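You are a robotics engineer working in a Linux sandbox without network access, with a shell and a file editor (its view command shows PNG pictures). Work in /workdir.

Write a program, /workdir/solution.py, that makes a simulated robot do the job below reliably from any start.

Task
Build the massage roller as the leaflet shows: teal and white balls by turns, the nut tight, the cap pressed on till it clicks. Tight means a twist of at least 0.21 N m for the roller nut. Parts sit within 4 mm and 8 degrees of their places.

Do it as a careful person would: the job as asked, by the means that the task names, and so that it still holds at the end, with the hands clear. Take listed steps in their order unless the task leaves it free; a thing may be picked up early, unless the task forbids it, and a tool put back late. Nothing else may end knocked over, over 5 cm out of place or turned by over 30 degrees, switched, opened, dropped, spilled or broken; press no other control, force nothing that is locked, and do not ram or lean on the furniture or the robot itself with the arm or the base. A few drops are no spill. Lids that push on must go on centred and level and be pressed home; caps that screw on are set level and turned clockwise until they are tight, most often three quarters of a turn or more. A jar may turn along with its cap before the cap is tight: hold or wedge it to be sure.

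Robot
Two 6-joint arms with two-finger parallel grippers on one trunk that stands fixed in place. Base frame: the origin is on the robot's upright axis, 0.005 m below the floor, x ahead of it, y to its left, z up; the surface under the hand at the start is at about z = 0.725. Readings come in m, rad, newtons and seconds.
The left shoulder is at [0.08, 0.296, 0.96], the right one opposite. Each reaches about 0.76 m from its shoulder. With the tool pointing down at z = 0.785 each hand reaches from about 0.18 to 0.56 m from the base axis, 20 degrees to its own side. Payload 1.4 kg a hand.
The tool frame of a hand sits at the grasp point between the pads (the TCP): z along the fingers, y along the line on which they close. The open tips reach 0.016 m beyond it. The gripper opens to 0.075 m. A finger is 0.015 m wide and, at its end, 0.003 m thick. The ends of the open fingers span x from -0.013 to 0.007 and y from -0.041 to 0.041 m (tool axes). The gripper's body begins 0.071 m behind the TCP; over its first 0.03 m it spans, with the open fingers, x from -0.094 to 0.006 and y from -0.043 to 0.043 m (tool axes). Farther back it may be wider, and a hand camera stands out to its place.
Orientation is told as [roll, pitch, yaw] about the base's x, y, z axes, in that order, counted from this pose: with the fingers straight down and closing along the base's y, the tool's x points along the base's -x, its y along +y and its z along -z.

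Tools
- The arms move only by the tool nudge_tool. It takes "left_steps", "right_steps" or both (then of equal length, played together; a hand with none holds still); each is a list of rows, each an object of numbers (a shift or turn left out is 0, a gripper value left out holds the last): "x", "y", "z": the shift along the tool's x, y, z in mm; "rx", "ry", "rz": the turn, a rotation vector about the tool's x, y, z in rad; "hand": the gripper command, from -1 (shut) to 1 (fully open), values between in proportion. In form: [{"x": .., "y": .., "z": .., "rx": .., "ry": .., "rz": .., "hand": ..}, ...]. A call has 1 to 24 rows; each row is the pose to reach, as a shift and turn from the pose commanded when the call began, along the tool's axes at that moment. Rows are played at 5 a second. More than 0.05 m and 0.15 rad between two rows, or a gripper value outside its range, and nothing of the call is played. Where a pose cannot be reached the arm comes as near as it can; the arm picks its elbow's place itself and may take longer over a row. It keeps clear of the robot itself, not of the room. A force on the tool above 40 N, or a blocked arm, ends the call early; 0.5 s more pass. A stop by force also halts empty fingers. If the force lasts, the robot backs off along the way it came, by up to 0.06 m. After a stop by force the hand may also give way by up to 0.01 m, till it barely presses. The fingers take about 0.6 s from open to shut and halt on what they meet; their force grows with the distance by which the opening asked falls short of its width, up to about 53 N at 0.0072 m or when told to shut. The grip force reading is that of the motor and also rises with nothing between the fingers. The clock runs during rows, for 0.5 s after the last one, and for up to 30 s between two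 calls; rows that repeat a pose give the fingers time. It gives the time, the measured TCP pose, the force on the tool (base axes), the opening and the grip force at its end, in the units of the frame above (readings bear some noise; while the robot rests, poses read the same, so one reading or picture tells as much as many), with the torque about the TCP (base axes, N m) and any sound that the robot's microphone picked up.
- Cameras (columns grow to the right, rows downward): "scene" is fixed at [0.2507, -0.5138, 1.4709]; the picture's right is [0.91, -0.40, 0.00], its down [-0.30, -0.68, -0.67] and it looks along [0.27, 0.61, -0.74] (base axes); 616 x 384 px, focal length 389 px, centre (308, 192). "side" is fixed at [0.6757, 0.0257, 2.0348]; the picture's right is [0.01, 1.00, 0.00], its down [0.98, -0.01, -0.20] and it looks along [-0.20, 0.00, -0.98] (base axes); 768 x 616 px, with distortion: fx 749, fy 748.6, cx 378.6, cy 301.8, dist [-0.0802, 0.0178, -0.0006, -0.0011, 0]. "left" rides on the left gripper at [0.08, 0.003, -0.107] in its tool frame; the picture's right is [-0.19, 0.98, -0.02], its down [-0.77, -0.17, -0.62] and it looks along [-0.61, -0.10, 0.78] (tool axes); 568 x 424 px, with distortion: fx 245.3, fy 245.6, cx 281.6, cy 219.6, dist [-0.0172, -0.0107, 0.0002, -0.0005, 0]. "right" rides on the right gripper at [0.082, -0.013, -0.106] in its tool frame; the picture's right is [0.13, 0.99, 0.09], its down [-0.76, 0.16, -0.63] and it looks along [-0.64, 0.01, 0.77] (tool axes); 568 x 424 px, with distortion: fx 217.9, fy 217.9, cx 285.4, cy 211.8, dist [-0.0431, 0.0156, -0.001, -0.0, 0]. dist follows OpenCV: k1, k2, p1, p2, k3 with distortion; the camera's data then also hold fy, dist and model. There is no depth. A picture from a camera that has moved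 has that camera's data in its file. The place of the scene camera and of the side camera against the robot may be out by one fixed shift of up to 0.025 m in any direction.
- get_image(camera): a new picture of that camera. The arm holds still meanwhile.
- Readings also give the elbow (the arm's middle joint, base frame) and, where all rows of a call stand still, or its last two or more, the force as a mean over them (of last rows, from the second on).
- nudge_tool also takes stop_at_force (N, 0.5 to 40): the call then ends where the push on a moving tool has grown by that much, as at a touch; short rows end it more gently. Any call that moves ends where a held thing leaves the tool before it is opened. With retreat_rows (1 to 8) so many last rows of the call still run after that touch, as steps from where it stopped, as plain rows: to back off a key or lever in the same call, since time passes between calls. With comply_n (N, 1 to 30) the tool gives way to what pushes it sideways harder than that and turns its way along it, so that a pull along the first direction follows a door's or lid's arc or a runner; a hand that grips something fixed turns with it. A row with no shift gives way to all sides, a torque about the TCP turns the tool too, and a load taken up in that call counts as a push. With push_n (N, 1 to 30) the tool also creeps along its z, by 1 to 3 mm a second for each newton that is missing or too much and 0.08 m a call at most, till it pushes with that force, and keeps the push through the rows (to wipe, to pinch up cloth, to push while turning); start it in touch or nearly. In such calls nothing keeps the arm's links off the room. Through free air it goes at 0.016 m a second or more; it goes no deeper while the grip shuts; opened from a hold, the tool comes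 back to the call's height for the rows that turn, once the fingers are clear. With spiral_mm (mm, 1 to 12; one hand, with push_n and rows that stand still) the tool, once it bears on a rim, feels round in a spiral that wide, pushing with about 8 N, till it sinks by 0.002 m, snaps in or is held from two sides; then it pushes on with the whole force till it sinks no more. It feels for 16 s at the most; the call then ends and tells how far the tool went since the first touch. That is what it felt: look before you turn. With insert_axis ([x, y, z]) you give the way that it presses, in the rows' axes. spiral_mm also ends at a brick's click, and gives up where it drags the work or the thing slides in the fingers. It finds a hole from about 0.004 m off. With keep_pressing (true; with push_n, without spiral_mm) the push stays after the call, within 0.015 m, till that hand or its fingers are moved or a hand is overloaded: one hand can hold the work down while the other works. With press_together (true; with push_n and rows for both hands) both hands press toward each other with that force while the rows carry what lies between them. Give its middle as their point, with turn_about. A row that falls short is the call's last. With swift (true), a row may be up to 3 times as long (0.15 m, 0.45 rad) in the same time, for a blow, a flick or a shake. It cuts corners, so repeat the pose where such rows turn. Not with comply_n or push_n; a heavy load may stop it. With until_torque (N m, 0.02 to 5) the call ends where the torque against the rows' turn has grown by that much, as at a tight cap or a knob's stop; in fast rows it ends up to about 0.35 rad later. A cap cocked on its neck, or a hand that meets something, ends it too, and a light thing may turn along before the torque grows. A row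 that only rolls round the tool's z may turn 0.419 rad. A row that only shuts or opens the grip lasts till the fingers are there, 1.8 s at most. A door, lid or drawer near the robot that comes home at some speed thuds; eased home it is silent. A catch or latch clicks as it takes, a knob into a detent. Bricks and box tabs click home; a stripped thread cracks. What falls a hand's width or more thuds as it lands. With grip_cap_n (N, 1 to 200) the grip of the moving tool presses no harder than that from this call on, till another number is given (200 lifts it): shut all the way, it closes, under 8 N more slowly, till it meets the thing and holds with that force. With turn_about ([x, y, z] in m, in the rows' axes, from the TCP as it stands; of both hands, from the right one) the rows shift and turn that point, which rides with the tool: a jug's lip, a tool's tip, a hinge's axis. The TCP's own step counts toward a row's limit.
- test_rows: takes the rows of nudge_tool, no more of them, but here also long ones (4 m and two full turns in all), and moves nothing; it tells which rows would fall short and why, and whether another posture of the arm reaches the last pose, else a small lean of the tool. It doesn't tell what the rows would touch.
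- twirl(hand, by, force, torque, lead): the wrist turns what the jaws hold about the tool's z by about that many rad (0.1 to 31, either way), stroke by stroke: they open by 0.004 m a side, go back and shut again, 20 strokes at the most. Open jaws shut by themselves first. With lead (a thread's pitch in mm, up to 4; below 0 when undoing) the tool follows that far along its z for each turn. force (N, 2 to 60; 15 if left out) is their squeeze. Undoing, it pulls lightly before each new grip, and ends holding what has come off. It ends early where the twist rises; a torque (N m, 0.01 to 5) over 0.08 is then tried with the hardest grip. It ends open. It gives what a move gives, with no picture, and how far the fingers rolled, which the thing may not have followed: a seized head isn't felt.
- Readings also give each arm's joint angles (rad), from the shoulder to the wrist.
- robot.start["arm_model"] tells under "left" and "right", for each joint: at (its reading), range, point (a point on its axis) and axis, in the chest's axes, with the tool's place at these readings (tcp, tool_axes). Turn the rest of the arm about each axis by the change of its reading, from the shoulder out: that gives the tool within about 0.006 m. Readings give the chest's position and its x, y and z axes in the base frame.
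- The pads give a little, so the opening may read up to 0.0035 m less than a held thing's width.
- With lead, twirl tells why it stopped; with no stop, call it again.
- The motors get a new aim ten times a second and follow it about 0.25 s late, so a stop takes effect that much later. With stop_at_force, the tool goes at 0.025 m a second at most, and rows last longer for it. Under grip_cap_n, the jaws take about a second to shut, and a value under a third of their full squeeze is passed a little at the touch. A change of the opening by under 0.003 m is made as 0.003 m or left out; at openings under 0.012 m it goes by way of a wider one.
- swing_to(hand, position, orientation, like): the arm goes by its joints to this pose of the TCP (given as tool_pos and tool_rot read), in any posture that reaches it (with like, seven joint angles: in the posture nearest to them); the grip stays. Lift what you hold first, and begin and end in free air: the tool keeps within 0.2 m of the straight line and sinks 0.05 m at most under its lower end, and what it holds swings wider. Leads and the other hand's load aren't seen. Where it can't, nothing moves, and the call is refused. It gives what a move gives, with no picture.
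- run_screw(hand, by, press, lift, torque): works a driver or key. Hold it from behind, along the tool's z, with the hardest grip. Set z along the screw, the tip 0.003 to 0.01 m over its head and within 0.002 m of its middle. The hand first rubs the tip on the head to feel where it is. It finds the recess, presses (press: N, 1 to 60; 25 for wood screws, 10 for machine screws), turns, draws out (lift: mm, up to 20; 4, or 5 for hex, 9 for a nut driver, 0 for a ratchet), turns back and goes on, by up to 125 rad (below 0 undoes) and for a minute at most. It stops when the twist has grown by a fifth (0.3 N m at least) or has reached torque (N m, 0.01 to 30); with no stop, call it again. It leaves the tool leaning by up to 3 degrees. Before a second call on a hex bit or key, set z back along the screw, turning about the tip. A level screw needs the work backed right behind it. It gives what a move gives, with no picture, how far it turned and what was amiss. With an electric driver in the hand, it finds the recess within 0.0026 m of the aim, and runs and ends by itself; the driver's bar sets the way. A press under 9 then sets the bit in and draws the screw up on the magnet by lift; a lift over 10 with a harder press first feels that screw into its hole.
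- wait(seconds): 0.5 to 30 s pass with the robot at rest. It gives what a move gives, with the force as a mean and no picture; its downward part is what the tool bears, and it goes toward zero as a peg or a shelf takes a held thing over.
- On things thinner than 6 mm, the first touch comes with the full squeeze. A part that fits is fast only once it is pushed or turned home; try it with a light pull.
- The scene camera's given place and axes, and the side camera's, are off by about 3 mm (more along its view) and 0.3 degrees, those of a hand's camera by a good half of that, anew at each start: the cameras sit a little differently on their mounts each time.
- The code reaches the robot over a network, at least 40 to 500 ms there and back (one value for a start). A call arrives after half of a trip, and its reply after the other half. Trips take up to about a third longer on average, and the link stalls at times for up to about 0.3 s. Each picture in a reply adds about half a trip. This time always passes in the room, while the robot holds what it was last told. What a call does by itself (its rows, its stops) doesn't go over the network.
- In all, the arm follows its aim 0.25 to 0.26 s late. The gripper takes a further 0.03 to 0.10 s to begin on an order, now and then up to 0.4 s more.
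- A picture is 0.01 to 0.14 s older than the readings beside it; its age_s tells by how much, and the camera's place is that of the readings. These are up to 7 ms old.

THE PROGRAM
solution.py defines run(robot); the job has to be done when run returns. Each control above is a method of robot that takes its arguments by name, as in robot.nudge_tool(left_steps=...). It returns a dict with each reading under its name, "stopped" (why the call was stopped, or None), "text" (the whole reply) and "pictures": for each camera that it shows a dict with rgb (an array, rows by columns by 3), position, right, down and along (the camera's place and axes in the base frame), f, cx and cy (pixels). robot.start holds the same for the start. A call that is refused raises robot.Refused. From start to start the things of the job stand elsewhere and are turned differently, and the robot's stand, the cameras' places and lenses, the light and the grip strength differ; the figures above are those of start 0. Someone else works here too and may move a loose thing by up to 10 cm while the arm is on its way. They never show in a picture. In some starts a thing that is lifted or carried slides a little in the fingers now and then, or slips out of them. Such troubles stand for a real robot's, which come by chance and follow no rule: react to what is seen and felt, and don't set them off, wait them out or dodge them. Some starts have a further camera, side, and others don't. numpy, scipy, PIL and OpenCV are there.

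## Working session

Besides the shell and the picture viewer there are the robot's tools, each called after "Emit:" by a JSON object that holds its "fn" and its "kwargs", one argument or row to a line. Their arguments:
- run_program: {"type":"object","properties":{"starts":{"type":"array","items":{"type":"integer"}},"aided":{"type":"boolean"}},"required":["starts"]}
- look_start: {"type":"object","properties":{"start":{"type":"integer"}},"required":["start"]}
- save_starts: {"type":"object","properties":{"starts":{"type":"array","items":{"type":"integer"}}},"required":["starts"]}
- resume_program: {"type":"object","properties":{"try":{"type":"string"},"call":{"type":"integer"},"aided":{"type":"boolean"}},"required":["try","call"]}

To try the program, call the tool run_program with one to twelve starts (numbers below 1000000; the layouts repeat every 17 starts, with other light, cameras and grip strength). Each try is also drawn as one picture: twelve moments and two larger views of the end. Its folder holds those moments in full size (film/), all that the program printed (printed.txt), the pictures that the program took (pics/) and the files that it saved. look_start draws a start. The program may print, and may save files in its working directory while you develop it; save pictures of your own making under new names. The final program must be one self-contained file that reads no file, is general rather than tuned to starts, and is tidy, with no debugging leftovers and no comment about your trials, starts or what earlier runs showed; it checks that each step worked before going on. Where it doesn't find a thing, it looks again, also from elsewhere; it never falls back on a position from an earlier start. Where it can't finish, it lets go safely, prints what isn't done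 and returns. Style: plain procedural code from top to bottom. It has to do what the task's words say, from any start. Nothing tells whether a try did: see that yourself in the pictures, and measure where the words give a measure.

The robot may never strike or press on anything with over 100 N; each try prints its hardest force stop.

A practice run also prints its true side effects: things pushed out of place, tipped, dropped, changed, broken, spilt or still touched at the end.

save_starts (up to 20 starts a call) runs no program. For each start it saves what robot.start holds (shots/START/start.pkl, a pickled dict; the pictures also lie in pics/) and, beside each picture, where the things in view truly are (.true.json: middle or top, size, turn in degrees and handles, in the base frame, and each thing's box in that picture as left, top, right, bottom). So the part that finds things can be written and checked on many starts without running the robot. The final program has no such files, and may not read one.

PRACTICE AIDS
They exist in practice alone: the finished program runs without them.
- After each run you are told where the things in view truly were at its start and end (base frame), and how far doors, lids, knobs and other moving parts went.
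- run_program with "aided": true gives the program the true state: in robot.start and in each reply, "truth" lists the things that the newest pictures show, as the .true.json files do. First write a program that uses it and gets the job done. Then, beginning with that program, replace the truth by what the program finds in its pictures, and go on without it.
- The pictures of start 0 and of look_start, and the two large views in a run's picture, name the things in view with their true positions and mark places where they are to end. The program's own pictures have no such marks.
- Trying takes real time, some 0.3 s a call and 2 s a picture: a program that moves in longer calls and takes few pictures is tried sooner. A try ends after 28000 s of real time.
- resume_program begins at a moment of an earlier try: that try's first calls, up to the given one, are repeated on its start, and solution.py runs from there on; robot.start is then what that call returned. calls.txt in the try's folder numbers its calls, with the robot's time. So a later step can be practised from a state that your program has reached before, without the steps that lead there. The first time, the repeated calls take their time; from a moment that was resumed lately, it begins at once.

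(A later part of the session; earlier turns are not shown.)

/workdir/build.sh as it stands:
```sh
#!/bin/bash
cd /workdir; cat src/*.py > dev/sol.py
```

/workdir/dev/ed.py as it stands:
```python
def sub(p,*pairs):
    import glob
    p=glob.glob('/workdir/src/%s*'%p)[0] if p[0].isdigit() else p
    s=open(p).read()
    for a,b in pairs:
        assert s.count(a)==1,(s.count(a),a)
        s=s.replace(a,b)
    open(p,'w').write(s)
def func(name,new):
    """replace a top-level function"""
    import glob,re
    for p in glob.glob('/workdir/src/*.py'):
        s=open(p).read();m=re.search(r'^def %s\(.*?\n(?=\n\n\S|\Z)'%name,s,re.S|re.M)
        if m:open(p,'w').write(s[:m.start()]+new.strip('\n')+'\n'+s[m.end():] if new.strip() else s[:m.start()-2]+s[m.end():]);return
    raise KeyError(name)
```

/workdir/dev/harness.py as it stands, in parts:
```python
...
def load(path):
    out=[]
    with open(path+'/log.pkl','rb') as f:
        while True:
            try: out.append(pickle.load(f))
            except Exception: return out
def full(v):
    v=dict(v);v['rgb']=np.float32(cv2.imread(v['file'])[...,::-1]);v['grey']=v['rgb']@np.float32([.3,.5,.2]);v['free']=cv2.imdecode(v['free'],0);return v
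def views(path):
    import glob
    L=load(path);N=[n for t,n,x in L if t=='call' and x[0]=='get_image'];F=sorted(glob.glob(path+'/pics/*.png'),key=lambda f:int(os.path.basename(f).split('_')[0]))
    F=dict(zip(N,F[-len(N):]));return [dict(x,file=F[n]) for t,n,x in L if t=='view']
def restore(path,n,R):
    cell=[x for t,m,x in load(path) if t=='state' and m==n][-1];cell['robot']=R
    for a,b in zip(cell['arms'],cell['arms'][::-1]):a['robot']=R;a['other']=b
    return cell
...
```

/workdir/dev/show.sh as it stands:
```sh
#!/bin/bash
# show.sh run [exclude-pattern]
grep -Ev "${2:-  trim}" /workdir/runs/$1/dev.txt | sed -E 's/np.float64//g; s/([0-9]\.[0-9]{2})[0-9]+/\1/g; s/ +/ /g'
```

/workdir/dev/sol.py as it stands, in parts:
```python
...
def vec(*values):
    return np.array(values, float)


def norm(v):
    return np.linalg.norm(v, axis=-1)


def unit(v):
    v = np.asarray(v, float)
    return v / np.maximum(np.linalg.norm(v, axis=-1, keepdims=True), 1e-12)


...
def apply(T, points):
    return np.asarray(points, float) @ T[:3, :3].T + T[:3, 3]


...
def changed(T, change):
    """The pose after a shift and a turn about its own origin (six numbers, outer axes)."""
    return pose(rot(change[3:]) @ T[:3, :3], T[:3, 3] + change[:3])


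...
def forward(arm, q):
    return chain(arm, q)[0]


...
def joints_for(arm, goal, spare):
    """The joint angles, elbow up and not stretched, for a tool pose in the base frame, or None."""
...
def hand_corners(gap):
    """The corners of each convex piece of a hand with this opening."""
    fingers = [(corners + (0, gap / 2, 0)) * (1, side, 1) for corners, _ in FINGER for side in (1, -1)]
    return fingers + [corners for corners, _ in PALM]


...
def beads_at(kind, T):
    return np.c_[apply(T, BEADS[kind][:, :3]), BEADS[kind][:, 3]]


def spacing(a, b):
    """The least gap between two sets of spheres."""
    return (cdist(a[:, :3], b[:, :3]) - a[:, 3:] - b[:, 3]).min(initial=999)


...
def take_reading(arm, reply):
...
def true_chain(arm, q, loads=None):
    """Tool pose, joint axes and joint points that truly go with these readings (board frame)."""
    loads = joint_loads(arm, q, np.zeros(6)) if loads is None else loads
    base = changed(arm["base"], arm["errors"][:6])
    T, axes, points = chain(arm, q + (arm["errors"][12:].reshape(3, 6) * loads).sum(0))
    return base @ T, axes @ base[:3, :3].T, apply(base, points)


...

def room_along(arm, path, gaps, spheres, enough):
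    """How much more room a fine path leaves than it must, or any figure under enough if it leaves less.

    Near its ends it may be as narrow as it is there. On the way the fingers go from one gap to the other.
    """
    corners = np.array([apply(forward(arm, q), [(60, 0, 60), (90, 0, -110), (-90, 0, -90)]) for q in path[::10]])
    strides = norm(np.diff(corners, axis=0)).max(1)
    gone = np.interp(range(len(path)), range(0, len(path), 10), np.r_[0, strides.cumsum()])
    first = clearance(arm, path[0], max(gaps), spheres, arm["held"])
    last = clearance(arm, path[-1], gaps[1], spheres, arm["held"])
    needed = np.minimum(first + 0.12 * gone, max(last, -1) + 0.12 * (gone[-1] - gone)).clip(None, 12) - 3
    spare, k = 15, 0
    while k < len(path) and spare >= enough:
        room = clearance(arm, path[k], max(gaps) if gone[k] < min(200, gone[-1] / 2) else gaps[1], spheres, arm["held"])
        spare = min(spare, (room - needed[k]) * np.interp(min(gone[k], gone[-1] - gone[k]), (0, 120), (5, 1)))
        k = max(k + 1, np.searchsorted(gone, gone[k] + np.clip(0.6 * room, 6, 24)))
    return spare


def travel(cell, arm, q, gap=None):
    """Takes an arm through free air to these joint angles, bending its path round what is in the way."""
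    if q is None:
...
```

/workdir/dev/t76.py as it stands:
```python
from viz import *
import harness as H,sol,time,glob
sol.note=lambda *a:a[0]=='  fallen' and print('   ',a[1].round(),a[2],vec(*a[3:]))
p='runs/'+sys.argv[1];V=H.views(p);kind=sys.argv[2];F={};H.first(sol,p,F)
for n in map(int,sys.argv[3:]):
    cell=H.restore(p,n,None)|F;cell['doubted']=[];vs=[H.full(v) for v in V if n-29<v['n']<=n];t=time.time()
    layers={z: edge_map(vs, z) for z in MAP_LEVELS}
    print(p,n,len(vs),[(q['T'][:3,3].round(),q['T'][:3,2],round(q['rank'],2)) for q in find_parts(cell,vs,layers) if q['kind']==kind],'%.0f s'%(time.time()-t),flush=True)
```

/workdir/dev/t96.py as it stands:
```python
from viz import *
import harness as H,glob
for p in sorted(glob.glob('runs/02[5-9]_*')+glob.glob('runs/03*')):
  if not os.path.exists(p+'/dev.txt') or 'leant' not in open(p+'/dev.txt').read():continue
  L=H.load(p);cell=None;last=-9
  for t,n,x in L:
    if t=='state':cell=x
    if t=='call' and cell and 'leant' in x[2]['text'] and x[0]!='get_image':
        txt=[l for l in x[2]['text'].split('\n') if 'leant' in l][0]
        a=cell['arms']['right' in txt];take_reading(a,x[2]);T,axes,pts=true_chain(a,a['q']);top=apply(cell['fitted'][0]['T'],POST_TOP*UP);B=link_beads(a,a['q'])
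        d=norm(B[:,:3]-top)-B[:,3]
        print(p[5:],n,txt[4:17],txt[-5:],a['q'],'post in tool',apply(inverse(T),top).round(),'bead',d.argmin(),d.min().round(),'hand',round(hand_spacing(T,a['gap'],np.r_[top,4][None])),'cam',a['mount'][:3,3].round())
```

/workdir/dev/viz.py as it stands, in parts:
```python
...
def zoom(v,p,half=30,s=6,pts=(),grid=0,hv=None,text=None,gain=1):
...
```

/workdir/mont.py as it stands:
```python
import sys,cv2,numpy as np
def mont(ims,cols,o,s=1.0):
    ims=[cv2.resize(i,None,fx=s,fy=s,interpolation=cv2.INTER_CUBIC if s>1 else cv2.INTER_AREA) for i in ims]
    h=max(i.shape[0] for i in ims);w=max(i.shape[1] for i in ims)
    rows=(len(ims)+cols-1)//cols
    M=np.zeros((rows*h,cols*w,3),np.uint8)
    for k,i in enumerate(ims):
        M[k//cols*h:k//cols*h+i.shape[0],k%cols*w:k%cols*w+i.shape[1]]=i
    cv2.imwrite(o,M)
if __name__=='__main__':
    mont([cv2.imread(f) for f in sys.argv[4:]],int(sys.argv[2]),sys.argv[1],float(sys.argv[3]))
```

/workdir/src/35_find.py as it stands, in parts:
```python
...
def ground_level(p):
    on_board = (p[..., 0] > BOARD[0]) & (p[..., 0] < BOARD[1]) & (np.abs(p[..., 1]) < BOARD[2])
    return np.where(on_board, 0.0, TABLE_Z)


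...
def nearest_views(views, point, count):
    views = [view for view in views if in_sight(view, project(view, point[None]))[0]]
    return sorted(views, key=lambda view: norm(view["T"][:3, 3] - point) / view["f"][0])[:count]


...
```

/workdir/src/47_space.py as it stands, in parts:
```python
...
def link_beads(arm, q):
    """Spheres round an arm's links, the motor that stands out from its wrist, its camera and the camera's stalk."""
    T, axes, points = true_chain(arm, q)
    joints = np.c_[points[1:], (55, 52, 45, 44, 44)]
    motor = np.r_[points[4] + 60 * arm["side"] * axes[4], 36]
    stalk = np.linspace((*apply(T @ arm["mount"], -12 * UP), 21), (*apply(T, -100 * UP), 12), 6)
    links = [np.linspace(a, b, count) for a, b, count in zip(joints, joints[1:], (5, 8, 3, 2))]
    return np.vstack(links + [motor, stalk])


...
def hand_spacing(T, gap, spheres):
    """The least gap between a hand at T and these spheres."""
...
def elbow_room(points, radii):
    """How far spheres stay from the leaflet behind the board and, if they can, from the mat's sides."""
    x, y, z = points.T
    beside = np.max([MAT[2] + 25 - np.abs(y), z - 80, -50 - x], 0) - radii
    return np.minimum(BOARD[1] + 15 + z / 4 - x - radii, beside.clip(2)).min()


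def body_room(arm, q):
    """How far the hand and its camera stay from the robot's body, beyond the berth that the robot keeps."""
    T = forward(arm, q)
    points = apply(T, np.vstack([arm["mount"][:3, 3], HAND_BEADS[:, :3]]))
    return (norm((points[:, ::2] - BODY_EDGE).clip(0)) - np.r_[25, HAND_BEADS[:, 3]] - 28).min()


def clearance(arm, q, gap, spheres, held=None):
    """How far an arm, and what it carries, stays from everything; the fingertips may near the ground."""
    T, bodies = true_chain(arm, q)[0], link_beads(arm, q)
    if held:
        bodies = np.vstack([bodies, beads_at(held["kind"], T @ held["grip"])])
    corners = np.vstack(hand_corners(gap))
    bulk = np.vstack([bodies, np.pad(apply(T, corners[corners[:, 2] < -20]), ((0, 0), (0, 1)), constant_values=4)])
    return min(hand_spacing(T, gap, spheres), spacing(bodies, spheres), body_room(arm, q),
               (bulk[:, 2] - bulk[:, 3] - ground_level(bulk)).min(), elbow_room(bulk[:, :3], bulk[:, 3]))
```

```bash
cd /workdir && ./build.sh && cat > dev/t97.py <<'EOF'
from viz import *
import harness as H
p='runs/'+sys.argv[1];n0=int(sys.argv[2]);L=H.load(p)
cell=H.restore(p,[m for t,m,x in L if t=='state' and m<=n0][-1],None)
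C={n:x for t,n,x in L if t=='call'}
x=C[n0];a=cell['arms']['right_steps' in x[1]];take_reading(a,C[n0-1][2]);T0=forward(a,a['q'])
post=beads_at('base',cell['fitted'][0]['T'])
for r in x[1][a['hand']+'_steps']:
    T=T0@changed(np.eye(4),vec(*[r[k] for k in('x','y','z','rx','ry','rz')]));q=joints_for(a,T,0)
    B=link_beads(a,q);d=(cdist(B[:,:3],post[:,:3])-B[:,3:]-post[:,3]).min(1)
    print(true_chain(a,q)[0][:3,3].round(),d.argmin(),d.min().round(),round(hand_spacing(true_chain(a,q)[0],a['gap'],post)))
EOF
python dev/t97.py 038_start304 212; python dev/t96.py
```

```text
[139. 161.  74.] 19 128.0 40
[124. 136.  71.] 15 110.0 40
[107. 113.  68.] 17 84.0 40
[89. 91. 65.] 17 58.0 40
[69. 71. 63.] 17 34.0 25
[48. 52. 60.] 17 16.0 7
[26. 36. 58.] 17 7.0 -9
[ 2. 21. 55.] 17 12.0 -14
[-22.   8.  53.] 17 28.0 -2
[-47.  -2.  51.] 17 50.0 7
[-72. -11.  49.] 17 74.0 20
[-97. -17.  48.] 17 98.0 35
[-123.  -22.   46.] 17 123.0 40
[-148.  -24.   45.] 17 148.0 40
[-161.  -24.   44.] 17 160.0 40
[-165.  -24.   44.] 17 164.0 40
[-165.  -24.   44.] 17 164.0 40
[-165.  -24.   44.] 17 164.0 40
[-165.  -24.   44.] 17 164.0 40
[-165.  -24.   44.] 17 164.0 40
038_start302 237 left forearm  o 6 N [ 0.73  0.89  1.55  0.52  2.   -1.81] post in tool [ -15.   90. -136.] bead 18 10.0 hand 40 cam [  83.    4. -109.]
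038_start302 239 left forearm   11 N [ 0.73  0.92  1.54  0.41  2.   -1.8 ] post in tool [ -18.   81. -137.] bead 18 2.0 hand 33 cam [  83.    4. -109.]
038_start302 240 left forearm   12 N [ 0.74  0.92  1.54  0.42  2.   -1.8 ] post in tool [ -18.   80. -135.] bead 18 4.0 hand 32 cam [  83.    4. -109.]
038_start302 241 left forearm  o 4 N [ 0.74  0.91  1.53  0.46  2.01 -1.8 ] post in tool [ -17.   81. -135.] bead 18 4.0 hand 33 cam [  83.    4. -109.]
038_start302 242 left forearm  o 4 N [ 0.74  0.91  1.52  0.5   2.02 -1.8 ] post in tool [ -17.   82. -135.] bead 18 5.0 hand 34 cam [  83.    4. -109.]
038_start302 244 left forearm  o 4 N [ 0.74  0.91  1.51  0.56  2.03 -1.8 ] post in tool [ -15.   85. -135.] bead 18 7.0 hand 37 cam [  83.    4. -109.]
038_start302 247 left forearm  o 5 N [ 0.74  0.91  1.51  0.55  2.01 -1.81] post in tool [ -14.   84. -136.] bead 18 6.0 hand 36 cam [  83.    4. -109.]
038_start302 248 left forearm  o 5 N [ 0.74  0.91  1.51  0.55  2.   -1.8 ] post in tool [ -14.   84. -135.] bead 18 7.0 hand 36 cam [  83.    4. -109.]
038_start302 327 left forearm   12 N [ 0.73  0.93  1.52  0.44  2.   -1.79] post in tool [ -19.   79. -138.] bead 18 1.0 hand 33 cam [  83.    4. -109.]
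038_start302 328 left forearm   12 N [ 0.74  0.92  1.52  0.45  2.01 -1.79] post in tool [ -20.   79. -135.] bead 18 2.0 hand 31 cam [  83.    4. -109.]
038_start302 329 left forearm  o 5 N [ 0.74  0.92  1.52  0.47  2.01 -1.79] post in tool [ -19.   80. -135.] bead 18 3.0 hand 32 cam [  83.    4. -109.]
038_start302 330 left forearm  o 4 N [ 0.74  0.91  1.52  0.51  2.01 -1.79] post in tool [ -18.   82. -135.] bead 18 5.0 hand 34 cam [  83.    4. -109.]
038_start302 331 left forearm  o 5 N [ 0.74  0.91  1.52  0.54  2.02 -1.79] post in tool [ -16.   84. -135.] bead 18 6.0 hand 36 cam [  83.    4. -109.]
038_start302 332 left forearm  o 4 N [ 0.74  0.9   1.52  0.57  2.03 -1.79] post in tool [ -16.   86. -135.] bead 18 8.0 hand 38 cam [  83.    4. -109.]
038_start302 335 left forearm  o 5 N [ 0.74  0.91  1.52  0.56  2.01 -1.79] post in tool [ -14.   85. -136.] bead 18 7.0 hand 37 cam [  83.    4. -109.]
038_start302 336 left forearm  o 5 N [ 0.74  0.91  1.52  0.56  2.   -1.79] post in tool [ -14.   85. -135.] bead 18 7.0 hand 37 cam [  83.    4. -109.]
038_start302 447 left forearm  o 8 N [ 0.68  0.94  1.46  0.55  1.85 -1.83] post in tool [ -38.   83. -149.] bead 18 -1.0 hand 40 cam [  83.    4. -109.]
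038_start302 448 left forearm  o 5 N [ 0.68  0.94  1.46  0.56  1.83 -1.83] post in tool [ -38.   83. -147.] bead 18 -0.0 hand 40 cam [  83.    4. -109.]
038_start302 450 left forearm  o 4 N [ 0.68  0.94  1.45  0.62  1.83 -1.83] post in tool [ -38.   86. -149.] bead 18 1.0 hand 40 cam [  83.    4. -109.]
038_start306 206 left forearm  o 5 N [ 0.48  0.89  1.56  0.55  1.78 -1.91] post in tool [ -38.   86. -152.] bead 18 1.0 hand 40 cam [  80.   12. -111.]
038_start306 212 left forearm  o 7 N [ 0.47  0.9   1.56  0.58  1.74 -1.91] post in tool [ -38.   90. -159.] bead 18 3.0 hand 40 cam [  80.   12. -111.]
```

```bash
cd /workdir && grep -h "travel" runs/038_start304/dev.txt | grep "^\[211" ; python - <<'EOF'
import glob,re
import numpy as np
for p in sorted(glob.glob('runs/*/dev.txt')):
    m=0;lo=[]
    for l in open(p):
        k=re.match(r'\[(\d+) \d+\]   base (\S+) \[\s*(\S+)\s+(\S+?)\s*\] (-?\d+)',l)
        if k:
            if float(k[2])>0.3:m=max(m,np.hypot(float(k[3]),float(k[4])))
            else:lo.append(int(k[1]))
    if m>6 or lo:print(p,round(m,1),lo[:8],len(lo))
EOF
grep -c "left the tool" runs/0[23]*/dev.txt | grep -v ":0"; for f in $(grep -l "left the tool" runs/0[23]*/dev.txt); do echo $f; awk '/PLAN/{p=$0} /left the tool/{print substr(p,1,60), "->", substr($0,1,60)}' $f; done
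```

```text
[211 588]   travel left 15.0 0.0
runs/019_start8/dev.txt 15.4 [] 0
runs/020_start8/dev.txt 17.9 [906] 1
runs/021_start8/dev.txt 15.4 [461, 505] 2
runs/024_start4/dev.txt 89.3 [765, 774, 783, 792, 801, 811, 820, 830] 15
runs/025_start22/dev.txt 0.7 [426, 463, 492, 519, 548, 577, 606, 635] 13
runs/025_start23/dev.txt 4.4 [93] 1
runs/028_start100/dev.txt 17.1 [] 0
runs/032_start206/dev.txt 6.6 [] 0
runs/032_start211/dev.txt 7.6 [] 0
runs/038_start304/dev.txt 80.4 [291, 318, 345, 525] 4
runs/028_start100/dev.txt:2
runs/028_start103/dev.txt:1
runs/028_start110/dev.txt:1
runs/028_start25/dev.txt:1
runs/029_start110/dev.txt:1
runs/030_start7/dev.txt:1
runs/038_start304/dev.txt:2
runs/038_start308/dev.txt:1
runs/028_start100/dev.txt
[184 450] PLAN ('left', 'rod', array([ -81.82, -154.38,   53 -> [193 496] REPLY nudge_tool stopped in row 6 (left hand): the
[299 707] PLAN ('left', 'rod', array([100.26, 225.33,  52.97 -> [307 751] REPLY nudge_tool stopped in row 6 (left hand): the
runs/028_start103/dev.txt
[675 1170] PLAN ('right', 'washer', array([-92.22,  36.1 ,   -> [683 1185] REPLY nudge_tool stopped in row 9 (right hand): t
runs/028_start110/dev.txt
[112 221] PLAN ('right', 'rod', array([ 78.98, 134.42,  53.3 -> [121 237] REPLY nudge_tool stopped in row 7 (right hand): th
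runs/028_start25/dev.txt
[113 222] PLAN ('right', 'rod', array([ 77.1 , 134.22,  53.7 -> [122 238] REPLY nudge_tool stopped in row 6 (right hand): th
runs/029_start110/dev.txt
[112 0] PLAN right 0.9 [ 78.98 134.42  53.35] -> [121 238] REPLY nudge_tool stopped in row 7 (right hand): th
runs/030_start7/dev.txt
[39 81] PLAN ('left', 'rod', array([101.35, 243.34,  53.28]) -> [48 127] REPLY nudge_tool stopped in row 6 (left hand): the 
runs/038_start304/dev.txt
[76 201] PLAN ('left', 'rod', array([85.1 , 78.76, 53.69]),  -> [85 223] REPLY nudge_tool stopped in row 6 (left hand): the 
[162 422] PLAN ('left', 'rod', array([100.22, 204.02,  53.09 -> [171 472] REPLY nudge_tool stopped in row 8 (left hand): the
runs/038_start308/dev.txt
[291 680] PLAN ('left', 'rod', array([176.18, 153.32,   1.64 -> [303 731] REPLY nudge_tool heard: thud | stopped in row 23 (
```

```bash
cd /workdir && dev/show.sh 024_start4 '  trim|  sink|fallen|  held' | sed -E 's/array//g; s/[()]//g; s/ ,/,/g' | cut -c1-170 | awk -F'[][ ]' '$2>715 && $2<775' | head -40; grep "  base" runs/024_start4/dev.txt | awk -F'[][ ]' '$2>800' | cut -c1-80 | head -20
```

```text
[721 1471] base 0.54 [ 1.17 -1.3 ] -3
[724 1475] base 0.56 [ 1.03 -0.96] -5
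[735 1502] TRIAL cap 0 v0 9 [ 1.1 -0.04 -1.54]
[739 1507] base 0.56 [ 1.01 -0.92] -6
[744 1520] TRIAL cap 0 v1 1 [-0.41 -0.27 -7.6 ]
[748 1525] base 0.56 [ 1. -0.93] -4
[755 1544] REPLY nudge_tool heard: snap
[755 1544] TRIAL cap 0 v2 2 [ 0.04 -1.75 -9.46]
[759 1549] base 0.38 [-0.74 1.35] 39
[761 1555] TRIAL cap 1 v0 0 [ -0.32 2.16 -10.59]
[765 1560] base 0.18 [-0.77 2.49] 18
[770 1572] TRIAL cap 1 v1 0 [-1.91 5.94 -8.08]
[774 1578] base 0.16 [-2.72 4.45] 35
[801 1630]   base 0.1646263245462777 [-5.82 -0.24] -13
[811 1649]   base 0.15536497530893606 [-2.02 -0.05] 9
[820 1666]   base 0.18203446399044101 [-5.04  5.13] 79
[830 1685]   base 0.21556430574632654 [-8.4   2.32] 75
[841 1706]   base 0.13921500087093724 [-0.9   5.31] 9
[856 1740]   base 0.14201215337469603 [-0.04  4.05] 8
[870 1772]   base 0.1327906398998891 [-0.05 -3.16] 59
[886 1807]   base 0.11702688067084963 [-2.24 -0.86] 57
[901 1841]   base 0.1647504118424757 [-4.19 -3.19] 95
[914 1868]   base 0.10931905014566913 [-3.07  0.33] 23
[929 1903]   base 0.11152991656119615 [-0.91  1.98] -20
[966 2002]   base 0.4148258040790828 [-87.03  19.75] -245
[993 2084]   base 0.3617281908358155 [-86.22  20.3 ] -217
[1018 2162]   base 0.3306736338077758 [-86.81  20.02] -232
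[1047 2245]   base 0.4037638699591532 [-86.8  20. ] -236
[1072 2323]   base 0.40134425376232735 [-86.03  20.36] -223
[1097 2398]   base 0.37184458740595067 [-86.63  20.02] -210
[1122 2472]   base 0.32114788444298153 [-85.95  19.92] -214
[1151 2556]   base 0.4170421442812794 [-86.12  20.43] -238
[1176 2634]   base 0.37726503433685454 [-85.65  20.51] -200
```

```bash
cd /workdir && nproc && python - <<'EOF'
import sys;sys.path.insert(0,'dev')
from ed import *
sub('47',("axes[4], 36]","axes[4], 41]"))
func('clearance','''
def clearances(arm, q, gap, spheres, held=None):
    """How far an arm, and what it carries, stays from each sort of obstacle; the fingertips may near the ground."""
    T, bodies = true_chain(arm, q)[0], link_beads(arm, q)
    if held:
        bodies = np.vstack([bodies, beads_at(held["kind"], T @ held["grip"])])
    corners = np.vstack(hand_corners(gap))
    bulk = np.vstack([bodies, np.pad(apply(T, corners[corners[:, 2] < -20]), ((0, 0), (0, 1)), constant_values=4)])
    return vec(hand_spacing(T, gap, spheres), spacing(bodies, spheres), body_room(arm, q),
               (bulk[:, 2] - bulk[:, 3] - ground_level(bulk)).min(), elbow_room(bulk[:, :3], bulk[:, 3]))


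def clearance(arm, q, gap, spheres):
    return clearances(arm, q, gap, spheres).min()
''')
func('room_along','''
def room_along(arm, path, gaps, spheres, enough):
    """How much more room a fine path leaves than it must, or any figure under enough if it leaves less.

    Near its ends it may be as narrow as it is there. On the way the fingers go from one gap to the other.
    """
    corners = np.array([apply(forward(arm, q), [(60, 0, 60), (90, 0, -110), (-90, 0, -90)]) for q in path[::10]])
    strides = norm(np.diff(corners, axis=0)).max(1)
    gone = np.interp(range(len(path)), range(0, len(path), 10), np.r_[0, strides.cumsum()])
    first = clearances(arm, path[0], max(gaps), spheres, arm["held"])
    first = first.clip(None, max(first.min(), -1))
    last = max(clearances(arm, path[-1], gaps[1], spheres, arm["held"]).min(), -1)
    spare, k = 15, 0
    while k < len(path) and spare >= enough:
        needed = (first + 0.12 * gone[k]).clip(None, min(last + 0.12 * (gone[-1] - gone[k]), 12)) - 3
        gap = max(gaps) if gone[k] < min(200, gone[-1] / 2) else gaps[1]
        room = clearances(arm, path[k], gap, spheres, arm["held"])
        spare = min(spare, (room - needed).min() * np.interp(min(gone[k], gone[-1] - gone[k]), (0, 120), (5, 1)))
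        k = max(k + 1, np.searchsorted(gone, gone[k] + np.clip(0.6 * room.min(), 6, 24)))
    return spare
''')
EOF
grep -n "clearance(" src/*.py | cut -c1-170; ./build.sh
for c in "038_start302 rod 281" "038_start302 rod 535" "038_start304 rod 200" "038_start308 rod 336"; do (python dev/t76.py $c > /tmp/o_$(echo $c | tr ' ' _).txt 2>&1 &) ; done; sleep 200; tail -n 1 /tmp/o_038*
```

```text
2
src/47_space.py:74:def clearance(arm, q, gap, spheres):
src/60_survey.py:52:            if q is not None and clearance(arm, q, 1, obstacles(cell, arm)) > 1 and travel(cell, arm, q, 1):
src/65_plan.py:83:            room = min(clearance(arm, q, gap, cores), *closing)
src/65_plan.py:111:                room = clearance(arm, low, width + 5, spheres)
src/65_plan.py:151:    room = clearance(arm, q, GRIPS[kind][1] + SPARE_GAP, spheres)
src/65_plan.py:188:            room = clearance(arm, q, GRIPS["nut"][1] + SPARE_GAP, spheres) if free else 0
src/65_plan.py:214:        room = -1 if q is None else clearance(arm, q, 75, spheres)
src/70_skills.py:346:        room = 0 if q is None else clearance(arm, q, 1, obstacles(cell, arm))
==> /tmp/o_038_start302_rod_281.txt <==
runs/038_start302 281 11 [(array([114.,  42.,   4.]), array([-0.6,  0.8,  0. ]), np.float64(0.73)), (array([ 56., 122.,  15.]), array([0.96, 0.16, 0.22]), np.float64(0.54))] 86 s

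==> /tmp/o_038_start302_rod_535.txt <==
runs/038_start302 535 11 [(array([111.,  39.,   4.]), array([-0.42,  0.91,  0.01]), np.float64(0.63)), (array([ 53., 123.,  17.]), array([0.96, 0.15, 0.23]), np.float64(0.56))] 118 s

==> /tmp/o_038_start304_rod_200.txt <==
runs/038_start304 200 11 [(array([176.,  33.,  -2.]), array([-0.4 , -0.91,  0.02]), np.float64(0.68)), (array([177.,  33.,   3.]), array([ 0.54,  0.83, -0.13]), np.float64(0.61)), (array([183., 202.,   2.]), array([-0.73, -0.67,  0.11]), np.float64(0.54))] 105 s

==> /tmp/o_038_start308_rod_336.txt <==
runs/038_start308 336 13 [(array([205.,  72.,   1.]), array([-0.04,  1.  , -0.03]), np.float64(0.62))] 76 s
```

```bash
cd /workdir && for r in 302 308 300; do echo == $r; dev/show.sh 038_start$r '  trim|  sink|fallen|  held|travel|  base|MARK|trimmed|leant' | sed -E "s/array//g; s/[()]//g; s/ ,/,/g; s/\['di'.*'nu'[^r]*//" | cut -c1-175 | awk -F'[][ ]' '$2>200 && $2<620' | grep -v "pick 50\|pick 28" | head -48; done
```

```text
== 302
[202 406] MISHAP
[233 464] no view look_from_above
[233 464] SURVEY 12 18 ro', 113, 43, 5, 0.0, 0.71, 'ro', 53, 123, 17, 0.2, 0.56]
[233 464] PLAN 'left', 'rod', [ 53.26, 123.16, 16.71], 0.22, [20.7, 20.7, 66. ], [ 1.35, 0., -0.94, 5., 9.19]
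[245 513] pick 0 0.43 [ 0.14 -0.01 0. ] 183.04 True
[249 518] gap 0.0 [-14.97 -9.31 31.03]
[251 523] MISHAP
[281 577] no view look_from_above
[281 577] SURVEY 11 18 ro', 114, 42, 4, 0.0, 0.73, 'ro', 104, 52, 16, 0.2, 0.55]
[281 577] PLAN 'right', 'rod', [104.33, 52.24, 15.86], 0.22, [ 0., 0., 1., -58.38, 211.04, 53. ], [ 0.75, 0., 9., 0., 28.74]
[285 617] MISHAP
[317 675] no view look_from_above
[317 675] SURVEY 12 18 ro', 113, 42, 4, 0.0, 0.75, 'ro', 52, 124, 18, 0.2, 0.53]
[317 675] PLAN 'left', 'rod', [ 52.19, 123.82, 17.55], 0.22, [20.7, 20.7, 66. ], [ 1.35, 0., -0.94, 5., 14.41]
[333 732] pick 0 0.37 [ 0.09 -0.07 0. ] 174.34 True
[337 736] gap 0.0 [-12.37 -6.6 30.78]
[339 741] MISHAP
[369 798] no view look_from_above
[369 798] SURVEY 11 18 ro', 114, 43, 4, -0.0, 0.72, 'ro', 131, 34, 4, -0.0, 0.51]
[369 798] PLAN 'left', 'rod', [130.8, 33.66, 4.21], -0.01, [ -0.57, 0.78, 0.27, -101.41, -50.39, 18.24], [-0.75, 3.14, 9., 0., 90.47]
[373 836] MISHAP
[405 899] no view look_from_above
[405 899] SURVEY 12 18 ro', 114, 43, 4, 0.0, 0.67, 'ro', 115, 43, 10, 0.1, 0.58]
[405 899] PLAN 'left', 'rod', [114.85, 42.56, 10.12], 0.14, [ -0.98, 0.16, 0.1, -132.34, 200.77, 9.41], [-0.85, 3.14, 9., 0., 28.29]
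[411 940] MISHAP
[441 996] no view look_from_above
[441 996] SURVEY 11 18 ro', 113, 43, 4, 0.0, 0.62, 'ro', 53, 124, 17, 0.2, 0.49]
[441 996] PLAN 'left', 'rod', [ 52.56, 123.9, 17.47], 0.22, [20.7, 20.7, 66. ], [ 1.5, 0., -0.94, 5., 16.94]
[453 1046] pick 0 0.30 [ 0.37 -0.01 0. ] 131.88 True
[457 1051] gap 0.0 [-2.23 -2.36 12.64]
[459 1055] MISHAP
[491 1112] no view look_from_above
[491 1112] SURVEY 12 18 ro', 114, 42, 4, 0.0, 0.65, 'ro', 129, 37, 4, 0.0, 0.48]
[491 1112] PLAN 'right', 'rod', [113.8, 42.23, 4.33], 4.99e-05, [ -0.11, -0.99, 0.01, -86.89, -95.69, 4.36], [-0.75, 3.14, 9., 0., 65.84]
[498 1158] pick 0 0.63 [0.69 0.26 0.34] 15.62 True
[503 1164] gap 0.0 [-1.44 -5.54 2.81]
[505 1169] MISHAP
[535 1224] no view look_from_above
[535 1224] SURVEY 11 18 ro', 116, 27, 7, -0.1, 0.59, 'ro', 107, 34, 21, 0.3, 0.52]
[535 1224] PLAN 'right', 'rod', [107.19, 33.68, 21.08], 0.32, [ 20.7, -20.7, 66. ], [0.75, 0., 1.88, 5., 3.87]
[539 1263] MISHAP
[569 1319] no view look_from_above
[569 1319] SURVEY 11 18 ro', 117, 23, 12, 0.2, 0.58, 'ro', 111, 39, 4, -0.0, 0.53]
[569 1319] PLAN 'left', 'rod', [116.8, 22.67, 12.1 ], 0.16, [ 0.58, -0.8, -0.14, -116.86, 25.47, 11.33], [ 2.55, 0., 9., 0., 43.88]
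[573 1358] MISHAP
[603 1413] no view look_from_above
[603 1413] SURVEY 11 18 ro', 112, 16, 26, 0.4, 0.57, 'ro', 111, 39, 5, 0.0, 0.52]
[603 1413] PLAN 'right', 'rod', [111.51, 16.36, 25.74], 0.42, [ 20.7, -20.7, 66. ], [0.6, 0., 1.88, 5., 5.88]
== 308
[206 492] pick 0 0.51 [1.05 0.41 0.14] 70.92 True
[211 499] gap 6.5 [-1.97 2.16 1.55]
[212 502] SET DOWN [ -0.89 0.37 0.27 -119.17 47.62 17.95]
[218 516] MISHAP
[247 571] SURVEY 12 18 ro', -129, 53, 4, 0.0, 0.62, 'ro', 176, 153, 2, 0.1, 0.59]
[247 571] PLAN 'right', 'rod', [-128.9, 53.17, 4.01], 0.00, [ 20.7, -20.7, 66. ], [1.2, 0., 0.94, 5., 5.85]
[255 617] pick 0 0.35 [ 0.13 0.26 -0. ] 95.54 True
[260 624] gap 6.6 [1.34 0.04 1.96]
[280 657] entered [-0.3 0.91 -7.43]
[287 667] SITS rod 0.61 [-0.39 0.48 -1.29]
[291 680] PLAN 'left', 'rod', [176.18, 153.32, 1.64], 0.07, [ 0.03, 0.99, 0.14, -98.51, 31.24, 11.28], [-0.85, 3.14, 9., 0., 18.48]
[297 716] pick 0 0.72 [1.36 1.22 0.41] 49.74 True
[301 722] gap 6.5 [-0.22 -2.26 0.61]
[302 725] SET DOWN [ 0.03 0.99 0.14 -98.51 31.24 11.28]
[303 731] REPLY nudge_tool heard: thud | stopped in row 23 left hand: the held thing left the tool; the commanded pose is now the measured one
[305 732] MISHAP
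[336 793] SURVEY 13 17 ro', 205, 72, 1, -0.0, 0.62]
[336 793] PLAN None
[336 793] MISHAP
[363 875] SURVEY 12 17 ro', 209, 32, 1, -0.0, 0.6]
[363 875] PLAN None
[363 875] MISHAP
[392 964] SURVEY 13 17 ro', 209, 37, 1, 0.0, 0.57]
[392 964] PLAN None
[392 964] MISHAP
[421 1050] SURVEY 13 17 ro', 206, 70, 1, -0.0, 0.57]
[421 1050] PLAN None
[421 1050] MISHAP
[450 1134] SURVEY 13 17 ro', 210, 35, 0, -0.0, 0.53]
[450 1134] PLAN None
[450 1134] MISHAP
[479 1220] SURVEY 13 17 ro', 210, 48, 0, 0.1, 0.52]
[479 1220] PLAN None
[479 1220] MISHAP
[506 1302] SURVEY 12 17 ro', 206, 73, 1, 0.0, 0.5]
[506 1302] PLAN None
[506 1302] MISHAP
[533 1384] SURVEY 12 17 ro', 210, 16, 2, 0.0, 0.61]
[533 1384] PLAN None
[533 1384] MISHAP
[562 1471] SURVEY 13 17 ro', 33, 32, 14, -0.0, 0.6]
== 300
[228 519] SURVEY 12 17 ro', 66, 118, 4, 0.0, 0.63, 'ro', 68, 117, 17, 0.2, 0.46]
[228 519] PLAN 'left', 'rod', [ 66.22, 117.96, 4.17], 0.00, [20.7, 20.7, 66. ], [ 1.05, 0., -0.94, 5., 10.5 ]
[235 561] pick 0 0.44 [ 0.15 -0.28 0.01] 127.82 True
[239 566] gap 6.3 [-1.2 0.89 6.28]
[254 591] entered [ 0.57 -0.81 -6.77]
[261 599] SITS rod 0.43 [ 0.17 -0.23 -0.94]
[265 612] PLAN 'left', 'rod', [ 68.4, 116.76, 17.12], 0.24, [ -0., 0., 1., -13.36, 74.1, 53. ], [1., 0., 9., 0., 8.67]
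[269 650] MISHAP
[301 708] SURVEY 13 15 
[301 708] PLAN None
[301 708] MISHAP
[328 788] SURVEY 12 16 ro', 80, -318, 9, 0.2, 0.38]
[328 788] PLAN 'right', 'rod', [ 80.45, -318.45, 8.81], 0.15, [ 0.89, -0.42, -0.16, -123.22, -36.09, 12.47], [ 2.3, 0., 9., 0., 18.67]
[331 825] MISHAP
[362 885] SURVEY 13 16 
[362 885] PLAN None
[362 885] MISHAP
[391 968] SURVEY 13 15 
[391 968] PLAN None
[391 968] MISHAP
[420 1048] SURVEY 13 17 ro', 79, -318, 8, 0.1, 0.34]
[420 1048] PLAN 'right', 'rod', [ 79.38, -318.19, 8.19], 0.10, [ 20.7, -20.7, 66. ], [ 1.05, 0., 0.94, 5., 15.82]
[426 1091] MISHAP
[456 1149] SURVEY 12 15 
[456 1149] PLAN None
[456 1149] MISHAP
[483 1228] SURVEY 12 15 
[483 1228] PLAN None
[483 1228] MISHAP
[512 1310] SURVEY 13 16 
[512 1310] PLAN None
[512 1310] MISHAP
[541 1394] SURVEY 13 15 
```

```bash
cd /workdir && cat > dev/t98.py <<'EOF'
from viz import *
import harness as H,sol
p='runs/'+sys.argv[1];n=int(sys.argv[2]);c=vec(*map(float,sys.argv[3:6]));V=[H.full(v) for v in H.views(p) if n-29<v['n']<=n]
pts=[]
if len(sys.argv)>6:
    d=unit(vec(*map(float,sys.argv[6:9])));pts=[np.linspace(c-53*d,c+53*d,12)]
ims=[zoom(v,c,75,2.2,pts,text=v['n']) for v in nearest_views(V,c,8)]
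ims+=[0*ims[0]]*(8-len(ims))
cv2.imwrite('v/a.png',np.vstack([np.hstack(ims[:4]),np.hstack(ims[4:])]))
EOF
python dev/t98.py 038_start302 233 53 123 17 0.96 0.16 0.22; cat /tmp/o_038_start302_rod_281.txt | cut -c1-100 | head -50
```

```text
    [114.  42.   4.] [-0.6  0.8  0. ] [0.68 0.22 0.43]
    [114.  42.   4.] [ 0.6 -0.8 -0. ] [0.68 0.22 0.43]
    [113.  43.   4.] [ 0.6  -0.8  -0.01] [0.68 0.21 0.44]
    [ 56. 122.  13.] [0.96 0.16 0.22] [0.48 0.09 0.07]
    [ 56. 125.   5.] [-0.99 -0.15 -0.03] [0.44 0.06 0.16]
    [ 55. 126.   2.] [-0.98 -0.18  0.01] [0.45 0.07 0.13]
    [ 48. 126.   3.] [1.   0.08 0.02] [0.32 0.04 0.1 ]
    [123.  32.   3.] [-0.62  0.78  0.05] [0.56 0.2  0.4 ]
    [123.  32.   3.] [ 0.62 -0.78 -0.05] [0.56 0.2  0.4 ]
    [123.  32.   3.] [ 0.62 -0.78 -0.05] [0.56 0.2  0.4 ]
    [113.  46.   3.] [ 0.67 -0.74 -0.07] [0.57 0.18 0.34]
runs/038_start302 281 11 [(array([114.,  42.,   4.]), array([-0.6,  0.8,  0. ]), np.float64(0.73)), 
```

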